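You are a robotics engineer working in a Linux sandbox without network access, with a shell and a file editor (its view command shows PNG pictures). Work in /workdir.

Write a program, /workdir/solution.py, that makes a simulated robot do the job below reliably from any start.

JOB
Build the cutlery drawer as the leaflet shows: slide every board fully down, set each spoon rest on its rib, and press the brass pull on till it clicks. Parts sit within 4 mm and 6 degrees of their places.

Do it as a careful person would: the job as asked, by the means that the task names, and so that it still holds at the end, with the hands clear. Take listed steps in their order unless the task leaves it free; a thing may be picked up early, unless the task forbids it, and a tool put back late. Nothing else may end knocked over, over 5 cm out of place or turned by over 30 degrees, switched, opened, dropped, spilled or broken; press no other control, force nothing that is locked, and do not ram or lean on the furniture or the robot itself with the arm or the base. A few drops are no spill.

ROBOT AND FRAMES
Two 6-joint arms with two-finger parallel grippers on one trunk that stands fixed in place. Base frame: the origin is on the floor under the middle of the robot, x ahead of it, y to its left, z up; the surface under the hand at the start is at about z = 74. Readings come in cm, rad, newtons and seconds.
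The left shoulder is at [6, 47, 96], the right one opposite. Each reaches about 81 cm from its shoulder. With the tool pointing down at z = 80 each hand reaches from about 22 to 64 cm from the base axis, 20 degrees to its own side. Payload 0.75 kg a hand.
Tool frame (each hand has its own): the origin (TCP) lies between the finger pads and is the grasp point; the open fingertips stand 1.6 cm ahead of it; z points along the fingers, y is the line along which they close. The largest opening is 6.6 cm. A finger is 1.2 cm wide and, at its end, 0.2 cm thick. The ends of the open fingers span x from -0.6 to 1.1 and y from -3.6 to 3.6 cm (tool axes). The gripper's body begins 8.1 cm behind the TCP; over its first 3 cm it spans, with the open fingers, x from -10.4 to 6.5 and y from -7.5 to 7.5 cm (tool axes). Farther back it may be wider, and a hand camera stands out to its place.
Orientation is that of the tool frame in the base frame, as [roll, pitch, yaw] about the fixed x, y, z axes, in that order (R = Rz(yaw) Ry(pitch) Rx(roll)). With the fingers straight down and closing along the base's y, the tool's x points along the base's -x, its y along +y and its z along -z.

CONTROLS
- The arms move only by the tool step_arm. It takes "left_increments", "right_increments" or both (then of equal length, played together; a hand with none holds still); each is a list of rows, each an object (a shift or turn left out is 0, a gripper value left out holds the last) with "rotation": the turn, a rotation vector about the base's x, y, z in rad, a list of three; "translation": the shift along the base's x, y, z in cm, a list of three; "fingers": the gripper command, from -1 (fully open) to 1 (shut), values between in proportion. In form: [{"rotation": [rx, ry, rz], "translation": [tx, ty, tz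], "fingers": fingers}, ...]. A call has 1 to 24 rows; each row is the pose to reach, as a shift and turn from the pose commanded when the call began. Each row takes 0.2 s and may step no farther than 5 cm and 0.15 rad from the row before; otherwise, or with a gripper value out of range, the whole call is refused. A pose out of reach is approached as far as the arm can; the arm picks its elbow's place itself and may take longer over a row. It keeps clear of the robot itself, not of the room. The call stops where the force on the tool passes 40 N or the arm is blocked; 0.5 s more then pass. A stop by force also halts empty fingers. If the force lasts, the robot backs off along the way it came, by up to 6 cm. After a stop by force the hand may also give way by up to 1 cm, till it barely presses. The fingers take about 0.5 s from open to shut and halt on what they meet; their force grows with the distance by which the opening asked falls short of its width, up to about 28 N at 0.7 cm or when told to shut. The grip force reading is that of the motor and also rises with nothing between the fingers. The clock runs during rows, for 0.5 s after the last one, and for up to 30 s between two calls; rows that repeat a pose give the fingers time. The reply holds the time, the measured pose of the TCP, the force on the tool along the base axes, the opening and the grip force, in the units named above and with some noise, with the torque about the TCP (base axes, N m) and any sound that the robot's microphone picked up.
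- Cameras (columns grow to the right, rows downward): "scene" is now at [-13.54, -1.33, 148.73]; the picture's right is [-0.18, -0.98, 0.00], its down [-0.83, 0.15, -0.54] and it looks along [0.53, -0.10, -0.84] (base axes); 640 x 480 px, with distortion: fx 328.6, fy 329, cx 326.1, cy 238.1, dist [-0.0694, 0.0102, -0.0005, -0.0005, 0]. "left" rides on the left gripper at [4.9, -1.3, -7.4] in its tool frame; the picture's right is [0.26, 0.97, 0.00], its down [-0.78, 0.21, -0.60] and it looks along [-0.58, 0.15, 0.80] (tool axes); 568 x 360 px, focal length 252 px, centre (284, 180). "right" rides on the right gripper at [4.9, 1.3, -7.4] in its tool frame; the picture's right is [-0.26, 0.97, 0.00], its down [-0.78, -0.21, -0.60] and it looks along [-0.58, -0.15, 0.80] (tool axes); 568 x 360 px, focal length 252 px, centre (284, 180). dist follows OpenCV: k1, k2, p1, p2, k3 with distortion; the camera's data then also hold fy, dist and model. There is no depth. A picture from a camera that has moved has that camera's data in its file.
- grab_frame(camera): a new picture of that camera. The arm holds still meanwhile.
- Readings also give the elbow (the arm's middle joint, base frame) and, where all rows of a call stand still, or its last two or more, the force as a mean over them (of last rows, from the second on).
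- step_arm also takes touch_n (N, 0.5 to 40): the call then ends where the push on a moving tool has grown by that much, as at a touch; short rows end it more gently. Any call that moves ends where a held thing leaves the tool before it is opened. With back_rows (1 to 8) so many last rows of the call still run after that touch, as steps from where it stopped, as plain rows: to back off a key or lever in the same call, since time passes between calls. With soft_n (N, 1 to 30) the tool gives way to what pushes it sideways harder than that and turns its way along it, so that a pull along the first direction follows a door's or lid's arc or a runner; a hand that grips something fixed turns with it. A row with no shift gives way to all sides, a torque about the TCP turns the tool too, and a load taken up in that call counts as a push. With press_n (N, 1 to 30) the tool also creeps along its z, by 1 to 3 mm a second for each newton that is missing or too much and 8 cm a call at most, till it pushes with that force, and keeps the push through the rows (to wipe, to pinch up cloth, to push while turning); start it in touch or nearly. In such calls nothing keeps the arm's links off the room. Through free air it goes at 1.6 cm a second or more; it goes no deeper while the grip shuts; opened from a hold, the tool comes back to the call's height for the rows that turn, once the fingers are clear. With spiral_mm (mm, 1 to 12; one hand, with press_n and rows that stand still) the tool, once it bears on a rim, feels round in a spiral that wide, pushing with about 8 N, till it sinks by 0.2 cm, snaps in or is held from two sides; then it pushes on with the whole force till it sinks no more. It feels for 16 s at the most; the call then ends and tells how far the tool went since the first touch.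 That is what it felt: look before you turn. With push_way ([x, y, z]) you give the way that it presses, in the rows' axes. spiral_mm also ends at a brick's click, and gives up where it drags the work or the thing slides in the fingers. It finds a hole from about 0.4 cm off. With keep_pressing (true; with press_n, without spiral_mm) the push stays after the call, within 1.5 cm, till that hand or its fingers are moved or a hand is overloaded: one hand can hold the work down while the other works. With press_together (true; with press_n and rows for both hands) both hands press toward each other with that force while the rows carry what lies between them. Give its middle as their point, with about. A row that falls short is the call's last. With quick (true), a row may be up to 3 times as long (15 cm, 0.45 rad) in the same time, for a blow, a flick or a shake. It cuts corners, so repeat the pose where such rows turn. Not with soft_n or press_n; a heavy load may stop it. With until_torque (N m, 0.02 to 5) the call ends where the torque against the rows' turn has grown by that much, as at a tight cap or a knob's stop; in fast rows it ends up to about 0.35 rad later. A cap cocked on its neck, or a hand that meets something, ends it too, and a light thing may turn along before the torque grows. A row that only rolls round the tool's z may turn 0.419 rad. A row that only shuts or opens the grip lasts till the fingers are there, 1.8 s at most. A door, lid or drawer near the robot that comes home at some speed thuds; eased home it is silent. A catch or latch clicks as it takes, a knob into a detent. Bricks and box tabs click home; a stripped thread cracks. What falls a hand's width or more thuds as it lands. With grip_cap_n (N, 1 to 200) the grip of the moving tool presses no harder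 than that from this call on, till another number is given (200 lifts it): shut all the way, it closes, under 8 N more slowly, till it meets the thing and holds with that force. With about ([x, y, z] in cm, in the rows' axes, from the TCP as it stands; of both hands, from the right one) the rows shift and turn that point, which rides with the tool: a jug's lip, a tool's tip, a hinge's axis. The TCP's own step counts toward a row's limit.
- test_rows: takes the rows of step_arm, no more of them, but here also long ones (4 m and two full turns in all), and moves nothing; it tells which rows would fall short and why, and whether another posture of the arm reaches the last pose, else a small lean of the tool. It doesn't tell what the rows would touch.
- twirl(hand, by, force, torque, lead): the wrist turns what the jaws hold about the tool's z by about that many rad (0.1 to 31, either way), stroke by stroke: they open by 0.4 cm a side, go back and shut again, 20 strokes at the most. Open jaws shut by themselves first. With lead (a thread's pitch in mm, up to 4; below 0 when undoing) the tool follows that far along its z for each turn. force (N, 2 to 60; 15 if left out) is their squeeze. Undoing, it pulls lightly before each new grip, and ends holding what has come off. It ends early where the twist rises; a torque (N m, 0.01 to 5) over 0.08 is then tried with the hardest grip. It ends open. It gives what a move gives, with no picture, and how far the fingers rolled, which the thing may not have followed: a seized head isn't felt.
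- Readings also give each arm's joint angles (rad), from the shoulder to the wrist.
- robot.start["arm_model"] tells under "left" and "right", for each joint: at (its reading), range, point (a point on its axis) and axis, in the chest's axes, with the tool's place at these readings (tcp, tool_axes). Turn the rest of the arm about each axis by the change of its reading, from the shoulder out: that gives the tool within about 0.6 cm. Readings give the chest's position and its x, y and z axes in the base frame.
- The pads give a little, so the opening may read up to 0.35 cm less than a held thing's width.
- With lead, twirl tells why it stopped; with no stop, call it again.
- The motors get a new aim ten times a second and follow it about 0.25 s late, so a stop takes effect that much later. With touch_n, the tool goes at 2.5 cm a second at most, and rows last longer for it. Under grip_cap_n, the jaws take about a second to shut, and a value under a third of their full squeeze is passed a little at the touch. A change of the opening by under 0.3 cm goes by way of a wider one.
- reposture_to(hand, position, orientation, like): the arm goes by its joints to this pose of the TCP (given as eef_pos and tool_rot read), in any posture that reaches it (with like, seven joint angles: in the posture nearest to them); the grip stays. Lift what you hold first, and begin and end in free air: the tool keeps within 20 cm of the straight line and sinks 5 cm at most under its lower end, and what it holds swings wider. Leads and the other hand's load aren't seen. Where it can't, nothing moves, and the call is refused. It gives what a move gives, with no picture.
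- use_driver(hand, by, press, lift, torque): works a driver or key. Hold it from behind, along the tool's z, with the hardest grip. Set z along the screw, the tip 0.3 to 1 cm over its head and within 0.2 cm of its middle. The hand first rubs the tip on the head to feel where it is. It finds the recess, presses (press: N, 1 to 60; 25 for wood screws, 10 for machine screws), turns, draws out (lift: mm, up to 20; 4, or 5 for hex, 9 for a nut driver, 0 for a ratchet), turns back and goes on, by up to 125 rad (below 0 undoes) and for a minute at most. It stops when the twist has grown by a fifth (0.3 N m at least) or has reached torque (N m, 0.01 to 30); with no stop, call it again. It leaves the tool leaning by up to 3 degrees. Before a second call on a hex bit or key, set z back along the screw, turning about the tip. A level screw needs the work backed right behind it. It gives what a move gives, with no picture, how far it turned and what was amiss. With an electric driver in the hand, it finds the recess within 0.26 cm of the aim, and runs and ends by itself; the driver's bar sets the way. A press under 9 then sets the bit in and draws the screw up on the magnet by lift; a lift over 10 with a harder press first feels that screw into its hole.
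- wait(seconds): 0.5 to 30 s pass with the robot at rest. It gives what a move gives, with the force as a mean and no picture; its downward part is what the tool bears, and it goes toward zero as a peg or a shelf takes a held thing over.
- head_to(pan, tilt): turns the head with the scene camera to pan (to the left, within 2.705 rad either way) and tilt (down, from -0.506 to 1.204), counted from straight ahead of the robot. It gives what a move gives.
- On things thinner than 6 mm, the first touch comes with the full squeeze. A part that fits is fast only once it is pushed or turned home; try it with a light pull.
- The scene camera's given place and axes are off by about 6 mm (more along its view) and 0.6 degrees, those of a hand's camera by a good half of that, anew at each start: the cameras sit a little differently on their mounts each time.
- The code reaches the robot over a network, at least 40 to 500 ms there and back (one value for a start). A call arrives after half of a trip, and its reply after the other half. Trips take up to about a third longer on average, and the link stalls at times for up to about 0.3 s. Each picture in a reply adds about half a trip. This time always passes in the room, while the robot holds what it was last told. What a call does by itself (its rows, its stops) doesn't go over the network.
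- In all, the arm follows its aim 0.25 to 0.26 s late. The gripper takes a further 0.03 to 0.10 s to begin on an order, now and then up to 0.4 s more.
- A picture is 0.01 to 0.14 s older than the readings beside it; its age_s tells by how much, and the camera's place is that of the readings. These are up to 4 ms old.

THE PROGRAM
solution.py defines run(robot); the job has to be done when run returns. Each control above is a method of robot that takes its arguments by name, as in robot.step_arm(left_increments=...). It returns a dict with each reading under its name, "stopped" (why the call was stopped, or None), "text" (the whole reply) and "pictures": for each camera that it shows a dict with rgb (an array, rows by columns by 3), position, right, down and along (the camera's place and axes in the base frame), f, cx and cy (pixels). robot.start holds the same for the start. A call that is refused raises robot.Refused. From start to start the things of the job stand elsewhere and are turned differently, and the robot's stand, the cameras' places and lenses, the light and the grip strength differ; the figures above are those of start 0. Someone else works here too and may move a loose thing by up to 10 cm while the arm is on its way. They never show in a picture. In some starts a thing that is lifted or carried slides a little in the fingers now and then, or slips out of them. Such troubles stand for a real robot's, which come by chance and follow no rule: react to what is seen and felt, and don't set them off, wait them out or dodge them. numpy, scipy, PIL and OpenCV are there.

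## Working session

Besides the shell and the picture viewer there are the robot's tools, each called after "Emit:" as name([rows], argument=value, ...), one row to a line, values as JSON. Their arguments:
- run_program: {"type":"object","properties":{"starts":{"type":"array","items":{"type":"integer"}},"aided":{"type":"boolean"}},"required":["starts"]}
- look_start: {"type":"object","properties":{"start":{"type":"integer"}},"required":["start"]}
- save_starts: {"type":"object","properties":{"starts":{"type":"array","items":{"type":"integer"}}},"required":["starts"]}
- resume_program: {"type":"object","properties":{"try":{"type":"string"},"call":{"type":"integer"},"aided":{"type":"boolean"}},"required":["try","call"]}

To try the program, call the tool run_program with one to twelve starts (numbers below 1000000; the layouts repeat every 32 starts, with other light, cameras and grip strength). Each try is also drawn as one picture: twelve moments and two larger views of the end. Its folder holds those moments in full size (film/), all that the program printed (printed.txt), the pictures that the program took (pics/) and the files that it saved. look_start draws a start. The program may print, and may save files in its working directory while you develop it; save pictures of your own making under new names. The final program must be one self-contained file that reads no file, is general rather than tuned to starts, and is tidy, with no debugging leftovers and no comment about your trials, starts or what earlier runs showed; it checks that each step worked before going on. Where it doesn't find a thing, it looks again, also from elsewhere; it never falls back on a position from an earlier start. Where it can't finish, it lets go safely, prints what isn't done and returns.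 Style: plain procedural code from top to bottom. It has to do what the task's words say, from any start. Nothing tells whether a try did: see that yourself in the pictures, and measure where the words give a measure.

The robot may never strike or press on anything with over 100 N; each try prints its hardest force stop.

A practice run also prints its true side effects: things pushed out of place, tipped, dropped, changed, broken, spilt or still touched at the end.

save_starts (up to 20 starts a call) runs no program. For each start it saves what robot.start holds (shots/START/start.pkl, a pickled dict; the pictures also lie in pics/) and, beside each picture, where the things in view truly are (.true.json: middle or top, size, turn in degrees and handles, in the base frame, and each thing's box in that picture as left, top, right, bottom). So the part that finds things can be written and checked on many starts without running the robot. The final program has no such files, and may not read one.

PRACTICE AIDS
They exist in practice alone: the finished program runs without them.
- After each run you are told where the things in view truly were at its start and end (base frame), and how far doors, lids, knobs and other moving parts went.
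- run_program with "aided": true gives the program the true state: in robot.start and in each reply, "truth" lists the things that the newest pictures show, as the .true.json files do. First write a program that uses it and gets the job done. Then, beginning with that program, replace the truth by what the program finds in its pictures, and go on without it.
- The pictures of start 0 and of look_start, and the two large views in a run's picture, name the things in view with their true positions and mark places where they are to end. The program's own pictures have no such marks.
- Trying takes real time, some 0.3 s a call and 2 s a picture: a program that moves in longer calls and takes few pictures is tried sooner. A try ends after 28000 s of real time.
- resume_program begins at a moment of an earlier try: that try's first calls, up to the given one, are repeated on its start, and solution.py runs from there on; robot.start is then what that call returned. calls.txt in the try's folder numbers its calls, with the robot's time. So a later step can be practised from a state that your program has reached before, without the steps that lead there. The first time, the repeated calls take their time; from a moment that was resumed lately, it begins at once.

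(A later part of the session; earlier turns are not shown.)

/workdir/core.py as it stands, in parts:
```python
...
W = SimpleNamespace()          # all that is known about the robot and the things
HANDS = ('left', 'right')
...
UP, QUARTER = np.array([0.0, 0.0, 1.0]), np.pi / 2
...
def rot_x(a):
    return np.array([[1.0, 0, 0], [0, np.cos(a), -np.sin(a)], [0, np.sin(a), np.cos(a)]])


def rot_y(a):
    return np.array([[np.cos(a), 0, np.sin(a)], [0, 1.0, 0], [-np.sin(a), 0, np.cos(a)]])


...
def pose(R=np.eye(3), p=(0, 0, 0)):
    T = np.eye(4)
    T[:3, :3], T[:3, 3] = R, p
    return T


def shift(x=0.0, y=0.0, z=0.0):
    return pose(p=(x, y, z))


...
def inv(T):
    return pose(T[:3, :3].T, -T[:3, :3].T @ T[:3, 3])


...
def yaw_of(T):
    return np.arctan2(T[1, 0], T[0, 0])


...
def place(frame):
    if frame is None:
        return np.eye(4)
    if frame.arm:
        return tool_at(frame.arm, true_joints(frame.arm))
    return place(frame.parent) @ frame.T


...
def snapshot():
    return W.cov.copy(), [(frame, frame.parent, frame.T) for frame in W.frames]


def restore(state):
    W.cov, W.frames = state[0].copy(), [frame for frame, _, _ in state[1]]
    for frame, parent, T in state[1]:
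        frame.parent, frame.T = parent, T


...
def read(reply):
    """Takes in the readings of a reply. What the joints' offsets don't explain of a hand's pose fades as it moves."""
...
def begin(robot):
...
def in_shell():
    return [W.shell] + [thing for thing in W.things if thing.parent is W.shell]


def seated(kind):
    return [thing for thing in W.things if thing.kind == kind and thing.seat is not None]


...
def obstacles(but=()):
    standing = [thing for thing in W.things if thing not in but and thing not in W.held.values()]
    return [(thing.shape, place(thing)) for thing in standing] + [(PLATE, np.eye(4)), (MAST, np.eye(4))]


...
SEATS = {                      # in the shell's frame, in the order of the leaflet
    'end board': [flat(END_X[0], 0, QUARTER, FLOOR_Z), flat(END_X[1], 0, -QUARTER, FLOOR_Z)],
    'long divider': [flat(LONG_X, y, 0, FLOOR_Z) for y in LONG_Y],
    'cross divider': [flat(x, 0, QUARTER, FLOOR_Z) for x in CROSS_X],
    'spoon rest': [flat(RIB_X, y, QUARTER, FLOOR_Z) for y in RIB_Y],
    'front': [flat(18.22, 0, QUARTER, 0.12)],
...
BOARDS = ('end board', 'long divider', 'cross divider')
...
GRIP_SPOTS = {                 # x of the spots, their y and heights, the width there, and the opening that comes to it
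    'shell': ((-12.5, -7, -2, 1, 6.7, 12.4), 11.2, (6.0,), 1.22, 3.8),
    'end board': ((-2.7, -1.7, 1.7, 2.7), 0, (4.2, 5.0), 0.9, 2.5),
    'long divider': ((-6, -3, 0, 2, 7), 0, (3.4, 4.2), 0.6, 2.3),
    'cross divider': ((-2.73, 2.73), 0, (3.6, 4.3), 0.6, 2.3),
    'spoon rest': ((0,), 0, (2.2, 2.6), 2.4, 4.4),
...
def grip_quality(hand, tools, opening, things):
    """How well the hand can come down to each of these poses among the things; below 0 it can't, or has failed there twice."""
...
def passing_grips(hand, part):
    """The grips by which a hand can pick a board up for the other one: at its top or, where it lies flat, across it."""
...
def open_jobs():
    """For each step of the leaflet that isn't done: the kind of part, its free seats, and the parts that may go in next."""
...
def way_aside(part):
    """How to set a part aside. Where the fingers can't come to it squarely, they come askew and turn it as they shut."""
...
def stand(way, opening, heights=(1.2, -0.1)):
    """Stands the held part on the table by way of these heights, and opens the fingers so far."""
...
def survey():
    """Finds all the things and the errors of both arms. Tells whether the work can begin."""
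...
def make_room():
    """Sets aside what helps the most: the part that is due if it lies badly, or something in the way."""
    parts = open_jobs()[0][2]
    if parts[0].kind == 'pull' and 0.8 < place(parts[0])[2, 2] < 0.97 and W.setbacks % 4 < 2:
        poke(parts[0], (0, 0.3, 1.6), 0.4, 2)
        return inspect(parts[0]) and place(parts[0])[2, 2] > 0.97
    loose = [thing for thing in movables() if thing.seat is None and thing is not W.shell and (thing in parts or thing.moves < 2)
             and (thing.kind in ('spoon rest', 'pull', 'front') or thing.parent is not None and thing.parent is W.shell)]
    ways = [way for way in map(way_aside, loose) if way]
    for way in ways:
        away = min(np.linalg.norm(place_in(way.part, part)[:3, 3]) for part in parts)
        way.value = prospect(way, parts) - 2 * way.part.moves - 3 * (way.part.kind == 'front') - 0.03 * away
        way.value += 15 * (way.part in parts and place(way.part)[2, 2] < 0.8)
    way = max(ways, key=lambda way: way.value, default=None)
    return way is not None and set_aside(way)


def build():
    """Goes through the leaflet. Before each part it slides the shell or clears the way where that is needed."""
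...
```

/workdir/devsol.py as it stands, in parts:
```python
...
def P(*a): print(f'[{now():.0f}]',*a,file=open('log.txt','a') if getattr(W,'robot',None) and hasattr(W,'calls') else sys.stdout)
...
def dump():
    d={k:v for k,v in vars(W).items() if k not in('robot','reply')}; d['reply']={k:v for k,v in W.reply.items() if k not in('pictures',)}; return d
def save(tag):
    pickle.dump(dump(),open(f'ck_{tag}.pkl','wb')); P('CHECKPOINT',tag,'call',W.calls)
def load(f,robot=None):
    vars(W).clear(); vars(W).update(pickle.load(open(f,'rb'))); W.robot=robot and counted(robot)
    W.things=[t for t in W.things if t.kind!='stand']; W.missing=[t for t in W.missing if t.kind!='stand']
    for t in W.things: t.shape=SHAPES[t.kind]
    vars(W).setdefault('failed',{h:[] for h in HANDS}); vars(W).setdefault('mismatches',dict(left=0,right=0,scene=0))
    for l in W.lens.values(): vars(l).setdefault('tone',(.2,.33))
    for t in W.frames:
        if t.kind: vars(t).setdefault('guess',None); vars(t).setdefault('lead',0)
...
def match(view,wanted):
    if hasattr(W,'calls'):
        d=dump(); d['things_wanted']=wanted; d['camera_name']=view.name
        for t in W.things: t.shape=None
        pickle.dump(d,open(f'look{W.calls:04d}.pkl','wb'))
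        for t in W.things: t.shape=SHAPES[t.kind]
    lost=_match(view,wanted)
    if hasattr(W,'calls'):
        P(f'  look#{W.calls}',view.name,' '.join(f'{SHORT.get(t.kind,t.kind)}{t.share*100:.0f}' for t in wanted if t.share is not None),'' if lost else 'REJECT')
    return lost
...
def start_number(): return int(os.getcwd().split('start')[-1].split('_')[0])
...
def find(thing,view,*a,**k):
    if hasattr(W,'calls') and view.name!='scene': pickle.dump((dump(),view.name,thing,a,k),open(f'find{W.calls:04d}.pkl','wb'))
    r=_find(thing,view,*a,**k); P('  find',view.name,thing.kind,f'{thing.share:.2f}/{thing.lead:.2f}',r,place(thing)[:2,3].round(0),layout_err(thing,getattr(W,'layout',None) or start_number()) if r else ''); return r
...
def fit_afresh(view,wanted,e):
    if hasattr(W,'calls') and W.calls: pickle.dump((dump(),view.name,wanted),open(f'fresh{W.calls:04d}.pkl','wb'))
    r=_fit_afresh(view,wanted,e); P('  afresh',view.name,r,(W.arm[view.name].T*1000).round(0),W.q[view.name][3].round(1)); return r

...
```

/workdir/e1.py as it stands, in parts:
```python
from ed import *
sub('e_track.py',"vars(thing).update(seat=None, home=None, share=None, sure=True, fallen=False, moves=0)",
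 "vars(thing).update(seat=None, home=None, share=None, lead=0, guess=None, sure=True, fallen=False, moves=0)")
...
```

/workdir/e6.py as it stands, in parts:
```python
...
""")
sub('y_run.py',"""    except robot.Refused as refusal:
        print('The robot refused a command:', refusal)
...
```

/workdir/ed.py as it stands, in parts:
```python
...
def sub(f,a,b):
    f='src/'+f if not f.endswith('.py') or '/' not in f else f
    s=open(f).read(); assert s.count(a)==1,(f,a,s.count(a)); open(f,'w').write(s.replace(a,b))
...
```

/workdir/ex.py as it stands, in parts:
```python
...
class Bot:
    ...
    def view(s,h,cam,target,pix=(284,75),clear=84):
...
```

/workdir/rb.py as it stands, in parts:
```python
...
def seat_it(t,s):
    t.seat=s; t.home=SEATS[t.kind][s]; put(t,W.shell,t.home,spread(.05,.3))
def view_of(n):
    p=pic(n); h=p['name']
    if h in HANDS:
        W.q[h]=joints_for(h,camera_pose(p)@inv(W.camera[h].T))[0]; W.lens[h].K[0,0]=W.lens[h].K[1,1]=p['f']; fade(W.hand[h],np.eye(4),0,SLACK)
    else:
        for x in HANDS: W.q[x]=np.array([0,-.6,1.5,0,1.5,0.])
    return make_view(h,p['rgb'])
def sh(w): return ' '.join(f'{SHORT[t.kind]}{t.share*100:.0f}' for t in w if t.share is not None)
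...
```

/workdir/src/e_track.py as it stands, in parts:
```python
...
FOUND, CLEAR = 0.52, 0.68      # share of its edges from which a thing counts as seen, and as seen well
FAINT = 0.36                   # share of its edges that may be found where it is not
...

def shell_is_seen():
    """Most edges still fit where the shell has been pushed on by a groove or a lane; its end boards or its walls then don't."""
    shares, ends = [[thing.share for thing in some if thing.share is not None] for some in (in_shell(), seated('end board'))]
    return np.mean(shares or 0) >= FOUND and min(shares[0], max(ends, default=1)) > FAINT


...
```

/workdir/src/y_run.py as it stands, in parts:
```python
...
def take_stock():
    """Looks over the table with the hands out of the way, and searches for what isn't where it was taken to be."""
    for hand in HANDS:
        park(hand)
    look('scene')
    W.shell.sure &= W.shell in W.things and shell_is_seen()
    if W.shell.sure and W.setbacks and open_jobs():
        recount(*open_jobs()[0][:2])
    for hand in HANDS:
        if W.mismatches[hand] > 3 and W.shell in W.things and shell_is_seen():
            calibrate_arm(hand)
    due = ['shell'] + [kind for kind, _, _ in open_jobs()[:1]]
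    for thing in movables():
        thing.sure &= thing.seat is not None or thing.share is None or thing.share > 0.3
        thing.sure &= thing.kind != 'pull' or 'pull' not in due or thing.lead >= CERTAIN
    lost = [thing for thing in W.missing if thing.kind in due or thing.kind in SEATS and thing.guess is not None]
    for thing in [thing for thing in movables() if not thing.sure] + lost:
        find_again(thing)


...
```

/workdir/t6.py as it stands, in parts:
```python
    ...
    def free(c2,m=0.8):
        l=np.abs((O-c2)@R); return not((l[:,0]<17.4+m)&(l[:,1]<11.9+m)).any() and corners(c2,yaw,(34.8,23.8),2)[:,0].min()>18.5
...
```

```bash
cd /workdir && python - <<'E'
from ed import *
sub('e_track.py','def shell_is_seen():','def shell_is_seen(least=FOUND):')
sub('e_track.py','np.mean(shares or 0) >= FOUND and','np.mean(shares or 0) >= least and')
sub('y_run.py','W.shell in W.things and shell_is_seen()\n    if W.shell.sure','W.shell in W.things and shell_is_seen(FAINT)\n    if W.shell.sure')
E
sed -n '/^def best_way/,/^def skewed_grips/p' src/g_plan.py; sed -n '/^def grasp/,/^def poke/p' src/h_skills.py | head -170; grep -v "look#\|CHECK" runs/044_start390/log.txt | tail -42 | grep -v way_aside | cut -c1-120 | head -20
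```

```text
def best_way():
    """The best way to go on with the shell where it stands, or None."""
    ways = [way for way in ways_to_seat(open_jobs()[0], handing=True) if way.values.max() > 0]
    for way in ways:
        values = way.values[0] + W.random.normal(size=len(way.grips)) * 0.3 * min(W.setbacks, 3)
        k = np.argmax(np.where(way.values[0] > 0, values, -9))
        way.grip, way.value, way.handed, way.skew = way.grips[k], values[k], not way.direct[0, k], SQUARE
    return max(ways, key=lambda way: way.value, default=None)


def meeting(part, taker, taking):
    """A grip for the other hand, and a pose in the air at which it can hold a board out to the hand that takes it so."""
    giver, opening, options = OTHER[taker], GRIP_SPOTS[part.kind][4], []
    spots = W.random.uniform((26, -18, TABLE_Z + 11, -np.pi, -0.9), (46, 18, TABLE_Z + 26, np.pi, 0.9), (2000, 5))
    poses = np.array([pose(rot_z(yaw) @ rot_x(roll), (x, y, z)) for x, y, z, yaw, roll in spots])
    ease = grip_quality(taker, poses @ taking, opening, obstacles(but=[part]))
    poses, ease = poses[ease > 1], ease[ease > 1]
    for grip in passing_grips(giver, part):
        spheres = moved(grip[None], hand_spheres(giver, jaws(part.kind, grip)[1]))
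        gap, tools = apart(spheres, moved(taking, hand_spheres(taker, opening)))[0], poses @ grip
        least = np.where(tools[:, 2, 2] < -0.4, np.minimum(ease_at(giver, tools, 3.5), ease), -1)
        values = np.minimum(least, 5) + 2 * min(gap, 2) - 0.25 * abs(grip[0, 3]) - grip[2, 3] + 2 * poses[:, 2, 2]
        options += [(values[k], grip, poses[k]) for k in np.argsort(-values)[:4] if least[k] > 1 and gap > 0]
    for _, grip, T in sorted(options, key=lambda option: -option[0])[:40]:
        going, coming = [arm_spheres(hand, [joints_for(hand, backed(tool, distance))[0] for distance in (0, 2.5, 5, 8)])
                         for hand, tool in ((giver, T @ grip), (taker, T @ taking))]
        if min(apart(coming, going[0]).min(), apart(going[:3], coming[0]).min()) > 0:
            return SimpleNamespace(part=part, hand=giver, grip=grip, skew=SQUARE, target=T)
    return None


# ------------------------------------------------------------------ setting a part aside

EDGES = np.array([np.eye(4), pose(rot_y(np.pi), (0, 0, 8.36))])        # take a grip on the front to its top or lower edge


def loose_grips(part):
    """Sets of grips to move a part by. A small one may be taken by its sides or by its ends, from all round."""
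    if part.kind not in ('spoon rest', 'pull'):
        return [grips(part.kind)[0]]
    pinch = (0, 0, 1.3) if part.kind == 'spoon rest' else (0, -1, 1.2)
    choices = list(itertools.product((0, np.pi), np.radians(range(0, 360, 9)), (0.3, 0.7)))
    return [np.array([pose(rot_z(closing + side) @ rot_y(lean), pinch) @ shift(z=depth - 1.6) for side, lean, depth in choices])
            for closing in (0, QUARTER)]


def on_table(poses):
    return (poses[:, 0, 3] > W.table_edge + 4) & (poses[:, 1, 3] > -62)


def free_places(part, stances):
    """Poses at which the part is clear of everything, in one of these stances, and by how much."""
    spots = W.random.uniform((W.table_edge + 4, -57, TABLE_Z), (58, 45, TABLE_Z), (3000, 3))
    targets = np.array([shift(*spot) @ stances[W.random.integers(len(stances))] for spot in spots])
    clear = room(moved(targets, np.pad(part.shape.outline[::3], ((0, 0), (0, 1)))), obstacles(but=[part]), 0)
    return targets[clear > 2], clear[clear > 2]


def best_place(part, choices, targets, liking):
    """The best of the choices (hand, grip, skew, quality), with the target at which it sets the part down."""
    others, options = obstacles(but=[part]), []
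    for k in W.random.permutation(len(choices))[:80]:
        hand, grip, skew, quality = choices[k]
        opening, ease = jaws(part.kind, grip)[1], ease_at(hand, targets @ grip, 3.5)
        chosen = np.argsort(-liking + 99 * (ease < 0.5))[:100]
        least = np.minimum(grip_quality(hand, targets[chosen] @ grip, opening, others), quality)
        values = liking[chosen] + 5 * np.sqrt(np.clip(least, 0, 4)) - 3 * (place(part) @ grip)[2, 2] - opening
        options += [SimpleNamespace(part=part, hand=hand, grip=grip, skew=skew, target=targets[chosen[n]],
                                    value=values[n] + 20 * np.trace(skew)) for n in np.flatnonzero(least > 0)]
    return max(options, key=lambda option: option.value, default=None)


def place_aside(part, choices, righting=True):
    """How to take a part by one of the choices to a free place, and stand it there more upright if it isn't."""
    if not choices:
        return None
    stances = np.array(resting(part.kind, part.fallen))
    uprightness, least_upright = stances[:, 2, 2].round(), min(round(place(part)[2, 2]) + 1, 1) if righting else -1
    targets, clear = free_places(part, stances[(np.abs(stances[:, 2, 2] - uprightness) < 0.01) & (uprightness >= least_upright)])
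    handy = np.max([ease_at('right', targets @ grip, 3.5) for grip in grips(part.kind)[0][[4, 13]]], 0)
    liking = np.minimum(clear, 6) + np.clip(handy, -4, 4) + np.minimum(np.abs(targets[:, 1, 3]), 45) / 6 + 10 * targets[:, 2, 2]
    return best_place(part, choices, targets, liking)


def skewed_grips(part, turns):
def grasp(hand, thing, grip, skew=SQUARE):
    """Brings the fingers round the thing, by sight, and shuts them. Tells whether they hold it."""
    (W.width[hand], opening), expected = jaws(thing.kind, grip, skew), place(thing)
    T = expected @ grip @ skew
    over = ((carry(expected, thing.shape.outline) - T[:3, 3]) @ approach(T)).max() + 2.4
    if not travel(hand, above(hand, shift(z=-over) @ backed(T, over), over + 3), opening):
        W.failed[hand].append(T)
        return False
    if abs(W.opening[hand] - opening) > 0.3:
        set_fingers(hand, opening)
    for distance in (over, 0):
        look(hand)
        seen = any(map(is_seen, in_shell())) or not distance if thing is W.shell else is_seen(thing)
        if not seen or np.linalg.norm(offset(expected, place(thing)) * [1, 1, 1, 8, 8, 8]) > 3:
            thing.sure = seen
            lift(hand, 3)
            return False
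        T = backed(place(thing) @ grip @ skew, distance)
        glide(hand, W.hand[hand], T)
        settle(hand, W.hand[hand], T, spread((0.25, 0.15, 0.25), (1.5, 2, 1.2)), 2)
    set_fingers(hand, 0)
    if holds(hand) or skew[1, 1] < 0.99 and W.opening[hand] > W.width[hand]:
        return True
    W.failed[hand].append(T)
    let_go(hand, opening)
    back_out(hand, over + 2)
    thing.sure = False
    return False


def holds(hand):
    return abs(W.opening[hand] + 0.12 - W.width[hand]) < 0.3


def take_up(way):
    """Lifts the part that the fingers have shut on. Tells whether it has come along."""
    hand, part = way.hand, way.part
    rise = 8.5 - carry(part.T, part.shape.outline)[:, 2].min() if part.parent is W.shell else 5
    part.guess, W.held[hand] = place(part), part
    attach(part, W.hand[hand])
    part.T = way.skew @ part.T
    lift(hand, rise)
    loosen(part, spread((0.12, 0.4, 0.12), (4, 2, 3)), way.grip)
    closing = np.abs(way.grip[:3, 1]) > 0.5
    constrain(part, W.hand[hand], inv(way.grip), spread(np.where(closing, 0.1, 3), np.where(closing, 30, 0.8)))
    look(hand)
    return holds(hand)


def pick(way):
    return grasp(way.hand, way.part, way.grip, way.skew) and take_up(way)


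def hand_over(way):
    """The other hand picks the board up and holds it out. Tells whether the hand that is to put it in has it."""
    part, giving = way.part, None
    for k in np.argsort(-way.values[0])[:min(24, (way.values > 0).sum())]:
        if not giving:
            way.grip, giving = way.grips[k], meeting(part, way.hand, way.grips[k])
    if not giving or not pick(giving):
        return False
    giver = giving.hand
    if not travel(giver, joints_for(giver, giving.target @ inv(part.T))[0]):
        return False
    allow_motion(part, 1.2)
    look(giver)
    if not any(holds(giver) and grasp(way.hand, part, way.grip) for _ in range(3)):
        return False
    attach(part, W.hand[way.hand])
    let_go(giver, jaws(part.kind, giving.grip)[1])
    W.held[way.hand] = part
    back_out(giver, 5)
    park(giver)
    return take_up(way)


def drag_end(way):
    """Takes a lying front by a channel, raises that end and drags it along. That grip would not bear all its weight."""
    hand, part = way.hand, way.part
    if not grasp(hand, part, way.grip):
        return False
    part.guess, W.held[hand] = place(part), part
    attach(part, W.hand[hand])
    dragged = all(glide(hand, part, T, 0.8, free=False) and holds(hand) for T in way.path)
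    loosen(part, spread(0.2, (4, 4, 4)), way.grip @ shift(z=1.35))
    return dragged


def stand(way, opening, heights=(1.2, -0.1)):
    """Stands the held part on the table by way of these heights, and opens the fingers so far."""
    hand, part = way.hand, way.part
    if heights[0] > 1 and not travel(hand, above(hand, way.target @ inv(part.T), 5)) or not holds(hand):
        return False
    for height in heights:
        allow_motion(part, 0.7)
        look(hand)
        glide(hand, part, shift(z=height) @ way.target, 0.4, free=height > 0)
    attach(part, None)
    let_go(hand, opening)
    put(part, None, shift(*(place(part) - way.target)[:2, 3]) @ way.target, spread((0.4, 0.4, 0.05), (0.5, 0.5, 4)), upright=True)
    return True


def set_down(way, heights=(1.2, -0.1)):
    """Lets the part go at its target. If it is to lie, it sinks onto the table with the finger under it, which slides out."""
    hand, part, lying = way.hand, way.part, way.target[2, 2] < 0.5
    if not stand(way, jaws(part.kind, way.grip, way.skew)[1], heights):
        return False
    glide(hand, W.hand[hand], place(W.hand[hand]) @ shift(z=-3.5 if lying else -1.5), 0.5)
    lift(hand, 5)
    look(hand)
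    part.sure = is_seen(part) and not lying
    part.fallen = not part.sure
    return True


def regrip(way):
    """Takes a part anew that has shifted in the fingers; meanwhile it stands on the table between them."""
    hand, part = way.hand, way.part
    aside = place_aside(part, [(hand, inv(part.T), SQUARE, 4)])
    if aside and stand(aside, W.width[hand] + 0.6):
        glide(hand, W.hand[hand], place(part) @ way.grip, 0.4)
        set_fingers(hand, 0)
        take_up(way)
    return holds(hand)


def press(hand, point, depth, force, sways=()):
    """Pushes straight down on a point, with these sways of the joints till something clicks, and eases off again.

    Each joint is commanded on by as much as it gives."""
    q, T, clicks = true_joints(hand), place(W.hand[hand]), W.clicks
    give = -force * joint_twists(hand, q, point)[2] / STIFFNESS
    pressed = joints_to(hand, W.hand[hand], shift(z=-depth) @ T) + give
    drive(hand, np.linspace(q, pressed, 9)[1:], free=False)
    for sway in sways:
        if W.clicks == clicks:
            drive(hand, pressed + sway, free=False)
    eased = true_joints(hand)
    drive(hand, np.linspace(eased + give, eased, 5)[1:], free=False)


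def poke(thing, spot, depth, force):
[1478] better_shell_path -> tuple cpu 0.2
[1478] better_shell_path -> tuple cpu 0.2
[1478] better_shell_path -> tuple cpu 0.3
[1478] better_shell_path -> tuple cpu 0.2
[1478] better_shell_path -> tuple cpu 0.2
[1506] pick  -> True cpu 0.5
[1523] set_down  -> True cpu 0.6
[1523] empty right -> None cpu 0.0
[1523] set_aside  -> True cpu 1.1
[1523] make_room -> True cpu 14.0
[1528] PART cross divider est [ 41.3 -25.1  74.2] tilt 90 True True true ([41.7, -24.4, 74.3], 90)
[1528] better_shell_path -> tuple cpu 0.3
[1528] better_shell_path  -> tuple cpu 0.3
[1528] clear_the_way  -> False cpu 0.3
[1528] better_shell_path -> tuple cpu 0.3
[1528] better_shell_path -> tuple cpu 0.2
[1528] better_shell_path -> tuple cpu 0.2
[1528] better_shell_path -> tuple cpu 0.3
[1556] pick  -> True cpu 0.4
[1580] set_down  -> True cpu 0.4
```

```bash
cd /workdir && cat src/[a-y]_*.py > core.py; cat core.py src/dev.py > devsol.py; cat > db.py <<'E'
from devsol import *
import devsol as so
so.P=lambda *a:None
for f in sys.argv[1:]:
    s,k=f.split(':'); load(f'runs/044_start{s}/ck_{k}.pkl'); F=W.dropped; print('==',f,F.kind,F.fallen,F.parent and F.parent.kind,place(F)[:3].round(2).tolist(),'shell',place(W.shell)[:2,3],np.degrees(yaw_of(place(W.shell))))
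    half,thick,high=F.shape.high
    print(' passing',[len(passing_grips(h,F)) for h in HANDS],'aside',way_aside(F) is not None)
    for h in HANDS:
      for name,ob in (('all',obstacles(but=[F])),('noshell',obstacles(but=[F]+in_shell())),('table',obstacles()[-2:])):
        xs=np.arange(-half+1,half-.9,1.)
        spans=np.array([pose(rot_x(-up * QUARTER) @ np.diag([-side, side, -1]), (x, up * (1.6 - thick), high / 2)) for x in xs for up in (1, -1) for side in (1, -1)])
        q=grip_quality(h,shift(z=.4)@place(F)@spans,6.6,ob)
        out=[]
        for dz in (-1.2,-.4,0,.4):
            pin=np.array([pose(rot_y(np.radians(l)) @ np.diag([-side, side, -1]), (x, 0, high+dz + 1.6 * np.cos(np.radians(l)) - 1.6)) for x in xs for side in (1,-1) for l in range(-54,55,9)])
            out.append(grip_quality(h,place(F)@pin,GRIP_SPOTS[F.kind][4],ob).max())
        print('  ',h,name,'span',q.max().round(2),spans[q.argmax(),0,3].round(1),'pinch',np.round(out,2))
E
export OMP_NUM_THREADS=1 OPENBLAS_NUM_THREADS=1; ls runs/044_start{370,390,405,460}/ck_k*; python db.py 405:k1 390:k11 370:k4 460:k4; cat src/b_shapes.py | sed -n '100,160p'; sed -n '/^def hand_spheres/,/^$/p;/^def obstacles/,/^$/p;/^def room/,/^$/p' src/*.py
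```

```text
runs/044_start370/ck_k1.pkl
runs/044_start370/ck_k10.pkl
runs/044_start370/ck_k11.pkl
runs/044_start370/ck_k2.pkl
runs/044_start370/ck_k3.pkl
runs/044_start370/ck_k4.pkl
runs/044_start370/ck_k5.pkl
runs/044_start370/ck_k6.pkl
runs/044_start370/ck_k7.pkl
runs/044_start370/ck_k8.pkl
runs/044_start370/ck_k9.pkl
runs/044_start390/ck_k1.pkl
runs/044_start390/ck_k10.pkl
runs/044_start390/ck_k11.pkl
runs/044_start390/ck_k12.pkl
runs/044_start390/ck_k13.pkl
runs/044_start390/ck_k14.pkl
runs/044_start390/ck_k15.pkl
runs/044_start390/ck_k16.pkl
runs/044_start390/ck_k17.pkl
runs/044_start390/ck_k2.pkl
runs/044_start390/ck_k3.pkl
runs/044_start390/ck_k4.pkl
runs/044_start390/ck_k5.pkl
runs/044_start390/ck_k6.pkl
runs/044_start390/ck_k7.pkl
runs/044_start390/ck_k8.pkl
runs/044_start390/ck_k9.pkl
runs/044_start405/ck_k1.pkl
runs/044_start405/ck_k2.pkl
runs/044_start405/ck_k3.pkl
runs/044_start405/ck_k4.pkl
runs/044_start405/ck_k5.pkl
runs/044_start405/ck_k6.pkl
runs/044_start405/ck_k7.pkl
runs/044_start405/ck_k8.pkl
runs/044_start405/ck_k9.pkl
runs/044_start460/ck_k1.pkl
runs/044_start460/ck_k10.pkl
runs/044_start460/ck_k11.pkl
runs/044_start460/ck_k12.pkl
runs/044_start460/ck_k2.pkl
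runs/044_start460/ck_k3.pkl
runs/044_start460/ck_k4.pkl
runs/044_start460/ck_k5.pkl
runs/044_start460/ck_k6.pkl
runs/044_start460/ck_k7.pkl
runs/044_start460/ck_k8.pkl
runs/044_start460/ck_k9.pkl
== 405:k1 end board True None [[1.0, 0.0, -0.0, 40.75], [-0.0, 1.0, -0.02, 35.86], [0.0, 0.02, 1.0, 75.99]] shell [46.51 -1.43] -96.14452554300117
 passing [0, 0] aside True
   left all span -0.3 3.0 pinch [0.6  3.33 5.1  6.7 ]
   left noshell span -0.3 3.0 pinch [0.6  3.33 5.1  6.7 ]
   left table span -0.3 3.0 pinch [14.75 15.08 15.26 15.48]
   right all span -11.6 -10.0 pinch [-23.27 -23.22 -23.19 -23.17]
   right noshell span -11.6 -10.0 pinch [-23.27 -23.22 -23.19 -23.17]
   right table span -11.6 -10.0 pinch [-23.27 -23.22 -23.19 -23.17]
== 390:k11 cross divider True None [[0.99, -0.0, -0.14, 41.57], [0.14, 0.0, 0.99, -27.51], [-0.0, -1.0, 0.0, 74.25]] shell [34.54 -5.46] -82.63875403562628
 passing [0, 0] aside False
   left all span -17.97 -10.0 pinch [-10.36  -8.54  -7.87  -7.31]
   left noshell span -17.97 -10.0 pinch [-10.36  -8.54  -7.87  -7.31]
   left table span -17.97 -10.0 pinch [-10.36  -8.54  -7.87  -7.31]
   right all span -1.15 10.0 pinch [-0.06 -0.03 -0.04 -0.02]
   right noshell span 2.38 -10.0 pinch [-0.06 -0.03 -0.04 -0.02]
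   right table span 2.38 -10.0 pinch [-0.06 -0.03 -0.04 -0.02]
== 370:k4 cross divider True None [[-0.99, -0.07, -0.12, 43.1], [-0.13, 0.5, 0.86, -27.16], [0.0, 0.86, -0.5, 76.55]] shell [36.92 -4.58] 107.02473791702539
 passing [0, 0] aside False
   left all span -7.9 10.0 pinch [-12.3  -12.41 -12.28 -12.16]
   left noshell span -7.9 10.0 pinch [-12.3  -12.41 -12.28 -12.16]
   left table span -7.9 10.0 pinch [-12.3  -12.41 -12.28 -12.16]
   right all span -7.11 9.0 pinch [-1.99 -2.25 -2.39 -2.53]
   right noshell span -4.1 10.0 pinch [-1.99 -2.25 -2.39 -2.53]
   right table span -4.1 10.0 pinch [-1.99 -2.25 -2.39 -2.53]
== 460:k4 long divider True None [[0.8, -0.15, -0.58, 45.77], [-0.59, -0.31, -0.74, 20.71], [-0.07, 0.94, -0.33, 76.79]] shell [39.82 -2.83] -47.65501914806244
 passing [0, 0] aside False
   left all span 5.33 -14.4 pinch [-0.05 -0.   -0.01 -0.03]
   left noshell span 8.75 -1.4 pinch [-0.05 -0.   -0.01 -0.03]
   left table span 13.17 -9.4 pinch [-0.05 -0.   -0.01 -0.03]
   right all span -8.79 6.6 pinch [-11.32 -11.33 -11.29 -11.29]
   right noshell span -8.79 6.6 pinch [-11.32 -11.33 -11.29 -11.29]
   right table span -8.79 6.6 pinch [-11.32 -11.33 -11.29 -11.29]
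        pieces.append(block(rectangle(xa, xb, -1.2, 1.2, 0.65), roof))
        edges += [roof[:2], roof[2:]]
    for s in (-1, 1):
        edges.append([(-2.3, 1.2 * s, 0), (2.3, 1.2 * s, 0)])
        for x in (-2.3, 2.3):
            face = [(x, 1.2 * s, 2.55), (x, 1.2 * s, 0), (x, 0.35 * s, 0), (x, 0.35 * s, 0.65)]
            edges += list(zip(face, face[1:]))
    return make_shape(pieces, [WALNUT] * len(pieces), edges, [(-2.3, 2.3, -1.2, 1.2, 0, 2.6)])


def gripper(hand, opening):
    """The hand as it hides things from a camera, with the finger edges that its own camera sees."""
    pieces, edges = [], []
    for s in (-1, 1):
        tip, root = [rectangle(x0, x1, s * (opening / 2 + inner), s * (opening / 2 + outer), z)
                     for x0, x1, inner, outer, z in FINGER]
        pieces.append(block(root, tip))
        pieces.append(cuboid(-2.7, 3.0, s * (opening / 2 + 0.6), s * (opening / 2 + 2.6), -8.2, -4.2))
        tip, root = np.array(tip), np.array(root)
        edges += [[tip[k], tip[k] + 0.55 * (root[k] - tip[k])] for k in (0, 2)] + [tip[:2]]
    pieces += [cuboid(-2.6, 2.8, -7.5, 7.5, -10.9, -8.1), cuboid(-3.2, 3.2, -3.2, 3.2, -23, -10.9),
               cuboid(-11, -3, -2.4, 2.4, -15, -10.3)]
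    y = 1.5 * MIRROR[hand]
    pieces.append(cuboid(4.7, 7.0, y - 1.1, y + 1.1, -9.2, -6.8))
    return make_shape(pieces, [ROBOT] * len(pieces), edges, [(-11, 7, -7.5, 7.5, -23, 1.6)])


FINGER = ((-0.31, 0.69, 0.0, 0.18, 1.62), (-2.74, 2.13, 0.67, 3.19, -5.4))       # tip and root: x, x, inner y, outer y, z
FLOOR_Z = 0.9
END_X, CROSS_X, LONG_X, RIB_X = (-15.95, 15.15), (3.825, 9.33), -0.4, -9.4
LONG_Y, RIB_Y = (-5.45, 0.0, 5.45), (-8.175, -2.725, 2.725, 8.175)
SHAPES = {
    'shell': solid([(-17.4, 16.63, -10.59, 10.59, 0, FLOOR_Z, WOOD)]
                   + both([(-17.4, 16.63, 10.59, 11.81, 0, 7.01, WOOD), (16.63, 17.15, 11.0, 11.4, 2.4, 5.27, STEEL),
                           (17.15, 17.42, 10.52, 11.91, 2.4, 5.27, STEEL)], 1)
                   + [(RIB_X - 0.28, RIB_X + 0.28, y - 1.6, y + 1.6, FLOOR_Z, 1.5, RIB) for y in RIB_Y],
                   both([(x - w, x + w, 10.59, 11.1, FLOOR_Z, 7.01)
                         for x, w in zip(END_X + CROSS_X, (0.485, 0.485, 0.325, 0.325))], 1)),
    'end board': solid([(-11, 11, -0.458, 0.458, 0, 6.14, WOOD)],
                       [(x - 0.333, x + 0.333, -0.458, -0.06, 0, 6.14) for x in LONG_Y]),
    'long divider': solid([(-15.45, 15.45, -0.31, 0.31, 0, 4.84, WOOD)],
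                          [(x - LONG_X - 0.32, x - LONG_X + 0.32, -0.31, 0.31, 2.47, 4.84) for x in CROSS_X]),
    'cross divider': solid([(-11, 11, -0.312, 0.312, 0, 4.8, WOOD)],
                           [(x - 0.32, x + 0.32, -0.312, 0.312, 0, 2.43) for x in LONG_Y]),
    'spoon rest': spoon_rest(),
    'front': solid([(-13.4, 13.4, -0.76, 0.76, 0, 8.36, GREEN)]
                   + both([(9.43, 13.0, 0.76, 0.8, 2.15, 5.08, STEEL), (10.23, 12.17, 0.76, 1.34, 1.86, 5.08, STEEL)], 0),
                   both([(10.9, 11.5, 0.8, 1.34, 1.86, 5.0)], 0), [(-2.55, 2.55, -0.76, 0.76, 8.07, 8.36)]),
    'pull': solid([(-2.5, 2.5, -2.98, 0.98, 1.42, 1.6, BRASS), (-2.5, 2.5, -2.98, -2.78, 0.84, 1.42, BRASS)]
                  + both([(-2.5, 2.5, 0.78, 0.98, 0, 1.42, BRASS)], 1)),
    'left rack': solid([(-7.7, 7.7, -9.55, 10.45, 0, 0.6, WALNUT)] + both([(6.3, 7.7, -9.55, 10.45, 0.6, 2, WALNUT)], 0)),
    'right rack': solid([(-6.7, 6.7, -6.75, 6.05, 0, 0.6, WALNUT)] + both([(5.3, 6.7, -6.75, 6.05, 0.6, 2, WALNUT)], 0)
                        + [(-20.1, -13.7, 0.1, 4.4, 0, 0.4, WALNUT), (-19.9, -13.9, 1.55, 2.85, 0.4, 2.3, WALNUT)]),
    'leaflet': solid([(-21, 21, -0.2, 0.2, 0, 29.7, PAPER)]),
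}
RACK_SLOTS = {'left rack': [('end board', 8.0), ('end board', 4.0), ('long divider', 0.0), ('long divider', -3.8),
                            ('long divider', -7.6)],
              'right rack': [('cross divider', 4.2), ('cross divider', 0.4)]}
LEAFLET_LEAN = pose(rot_x(np.radians(-26.5)))


def hand_spheres(hand, opening):
    spheres = [(5.9, 1.5 * MIRROR[hand], -8, 1.7)] + [(x, 0, -12.6, 3.0) for x in (-4, -6.3, -8.6)]
    spheres += [(x, y, -9.5, 1.8) for x in (-1.1, 1.3) for y in np.linspace(-6, 6, 6)]
    spheres += [(0, 0, z, 3.7) for z in (-13, -17, -21)]
    for back in (0.15, 0.5, 0.95, 1.5, 2.2, 3.0, 4.0, 5.2, 6.6, 8.2):
        radius = 0.1 + 0.17 * back
        for x in np.linspace(radius - 0.35 - 0.33 * min(back, 7), 0.8 + 0.21 * back - radius, 3):
            spheres += [(x, s * (opening / 2 + 0.09 * back + radius), 1.62 - back, radius) for s in (-1, 1)]
    return np.array(spheres)

def obstacles(but=()):
    standing = [thing for thing in W.things if thing not in but and thing not in W.held.values()]
    return [(thing.shape, place(thing)) for thing in standing] + [(PLATE, np.eye(4)), (MAST, np.eye(4))]

def room(spheres, things, floor=TABLE_Z):
    """For each set of spheres, its least distance from the table and from the things."""
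    points, radius = spheres[..., :3], spheres[..., 3]
    gap = points[..., 2] - floor
    for shape, T in things:
        local = (points - T[:3, 3]) @ T[:3, :3]
        distance = box_distance(local, shape.low, shape.high)
        near = distance - radius < 3
        distance[near] = box_distance(local[near][:, None], shape.boxes[:, :, 0], shape.boxes[:, :, 1]).min(1)
        gap = np.minimum(gap, distance)
    return (gap - radius).min(-1)
```

```bash
cd /workdir && python - <<'E'
from ed import *
sub('y_run.py','''             and (thing.kind in ('spoon rest', 'pull', 'front') or thing.parent is not None and thing.parent is W.shell)]''',
'''             and (thing.kind not in BOARDS or thing.fallen or thing.parent is W.shell)]''')
s=open('src/dev.py').read()
s=s.replace("    if hasattr(W,'calls'):\n        d=dump(); d['things_wanted']","    if 0:\n        d=dump(); d['things_wanted']")
s=s.replace("if hasattr(W,'calls') and view.name!='scene': pickle","if 0: pickle").replace("if hasattr(W,'calls') and W.calls: pickle","if 0: pickle")
open('src/dev.py','w').write(s)
E
cat > exp_shift.py <<'E'


class Enough(Exception): pass
_bring,_take_stock,_recount=bring,take_stock,recount
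PLANS=[dict(shift=(2,5),flip=()),dict(shift=(5,6),flip=()),dict(shift=(7,8),flip=()),dict(shift=(1,),flip=(3,6,8))]
def count(): return sum(t.seat is not None for t in W.things)
def bring(way,stand):
    n=count()
    if n in W.plan['shift'] and ('s',n) not in W.did:
        W.did.add(('s',n)); k=way.part.kind
        d=shift(5.5*(1-2*way.seat)) if k=='cross divider' else shift(-3*np.sign(way.goal[0,3])) if k=='end board' else shift(0,5.45*(1 if way.goal[1,3]<0 else -1))
        W.shell.T=W.shell.T@d; stand=stand@d; P('INJECT',k,way.seat,d[:2,3])
    return _bring(way,stand)
def recount(kind,free):
    before=[t.seat for t in seated(kind)]; _recount(kind,free); P('RECOUNT',kind,before,[t.seat for t in seated(kind)],[t.share for t in seated(kind)])
def take_stock():
    n=count()
    if n in W.plan['flip'] and ('f',n) not in W.did:
        W.did.add(('f',n)); kind,free,_=open_jobs()[0]; part=seated(kind)[0]; jump=SEATS[kind][free[0]]@inv(SEATS[kind][part.seat]); P('FLIP',kind,part.seat,free[0])
        part.T,part.home,part.seat=jump@part.T,jump@part.home,free[0]; W.setbacks=1
    _take_stock()
    if time.time()-W.t0>1480: raise Enough()
_put_in=put_in
def put_in(way):
    if time.time()-W.t0>1560: raise Enough()
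    return _put_in(way)
def run(robot):
    try:
        begin(robot); W.did=set(); W.plan=PLANS[start_number()//32%4]; survey()
        try: build(); P('GAVE UP')
        except Enough: pass
    except Exception: P('CRASH',traceback.format_exc()); save('crash')
E
./mk.sh exp_shift.py; python -c "import solution"; cat core.py src/dev.py > devsol.py
cat > t200.py <<'E'
from rb import *
so.P=lambda *a:None
d,T0,T1=pickle.load(open('rb.pkl','rb')); vars(W).update(d)
so.take_view=lambda name:view_of(403); so.park=lambda h:None
C=seated('cross divider')[0]; s0=snapshot()
so.find_again=lambda t:print('   find again',t.kind)
for seat,dx,sb in ((1,0,1),(0,0,0),(0,0,1),(0,5.5,0)):
    restore(s0); seat_it(C,seat); W.shell.T=W.shell.T@shift(dx); W.setbacks=sb; W.shell.sure=True
    take_stock(); print('seat',seat,'shift',dx,'setbacks',sb,'->',C.seat,W.shell.sure,sh(in_shell()))
load('runs/044_start405/ck_k1.pkl'); del W.calls
so.set_aside=lambda w:print('aside',w.part.kind,w.hand,w.target[:3,3],w.grip[:3,2:].T.ravel(),np.trace(w.skew)); make_room()
E
OMP_NUM_THREADS=1 python t200.py
```

```text
seat 1 shift 0 setbacks 1 -> 1 True S69 E77 E82 L90 L75 L58 C74
seat 0 shift 0 setbacks 0 -> 0 True S68 E77 E83 L87 L70 L54 C15
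seat 0 shift 0 setbacks 1 -> 1 True S68 E77 E83 L87 L70 L54 C15
seat 0 shift 5.5 setbacks 0 -> 0 True S68 E74 E83 L87 L70 L53 C16
aside end board left [26.63 -4.77 74.  ] [ 0.   0.  -1.  -1.7  0.   5. ] 3.9405914525519927
```

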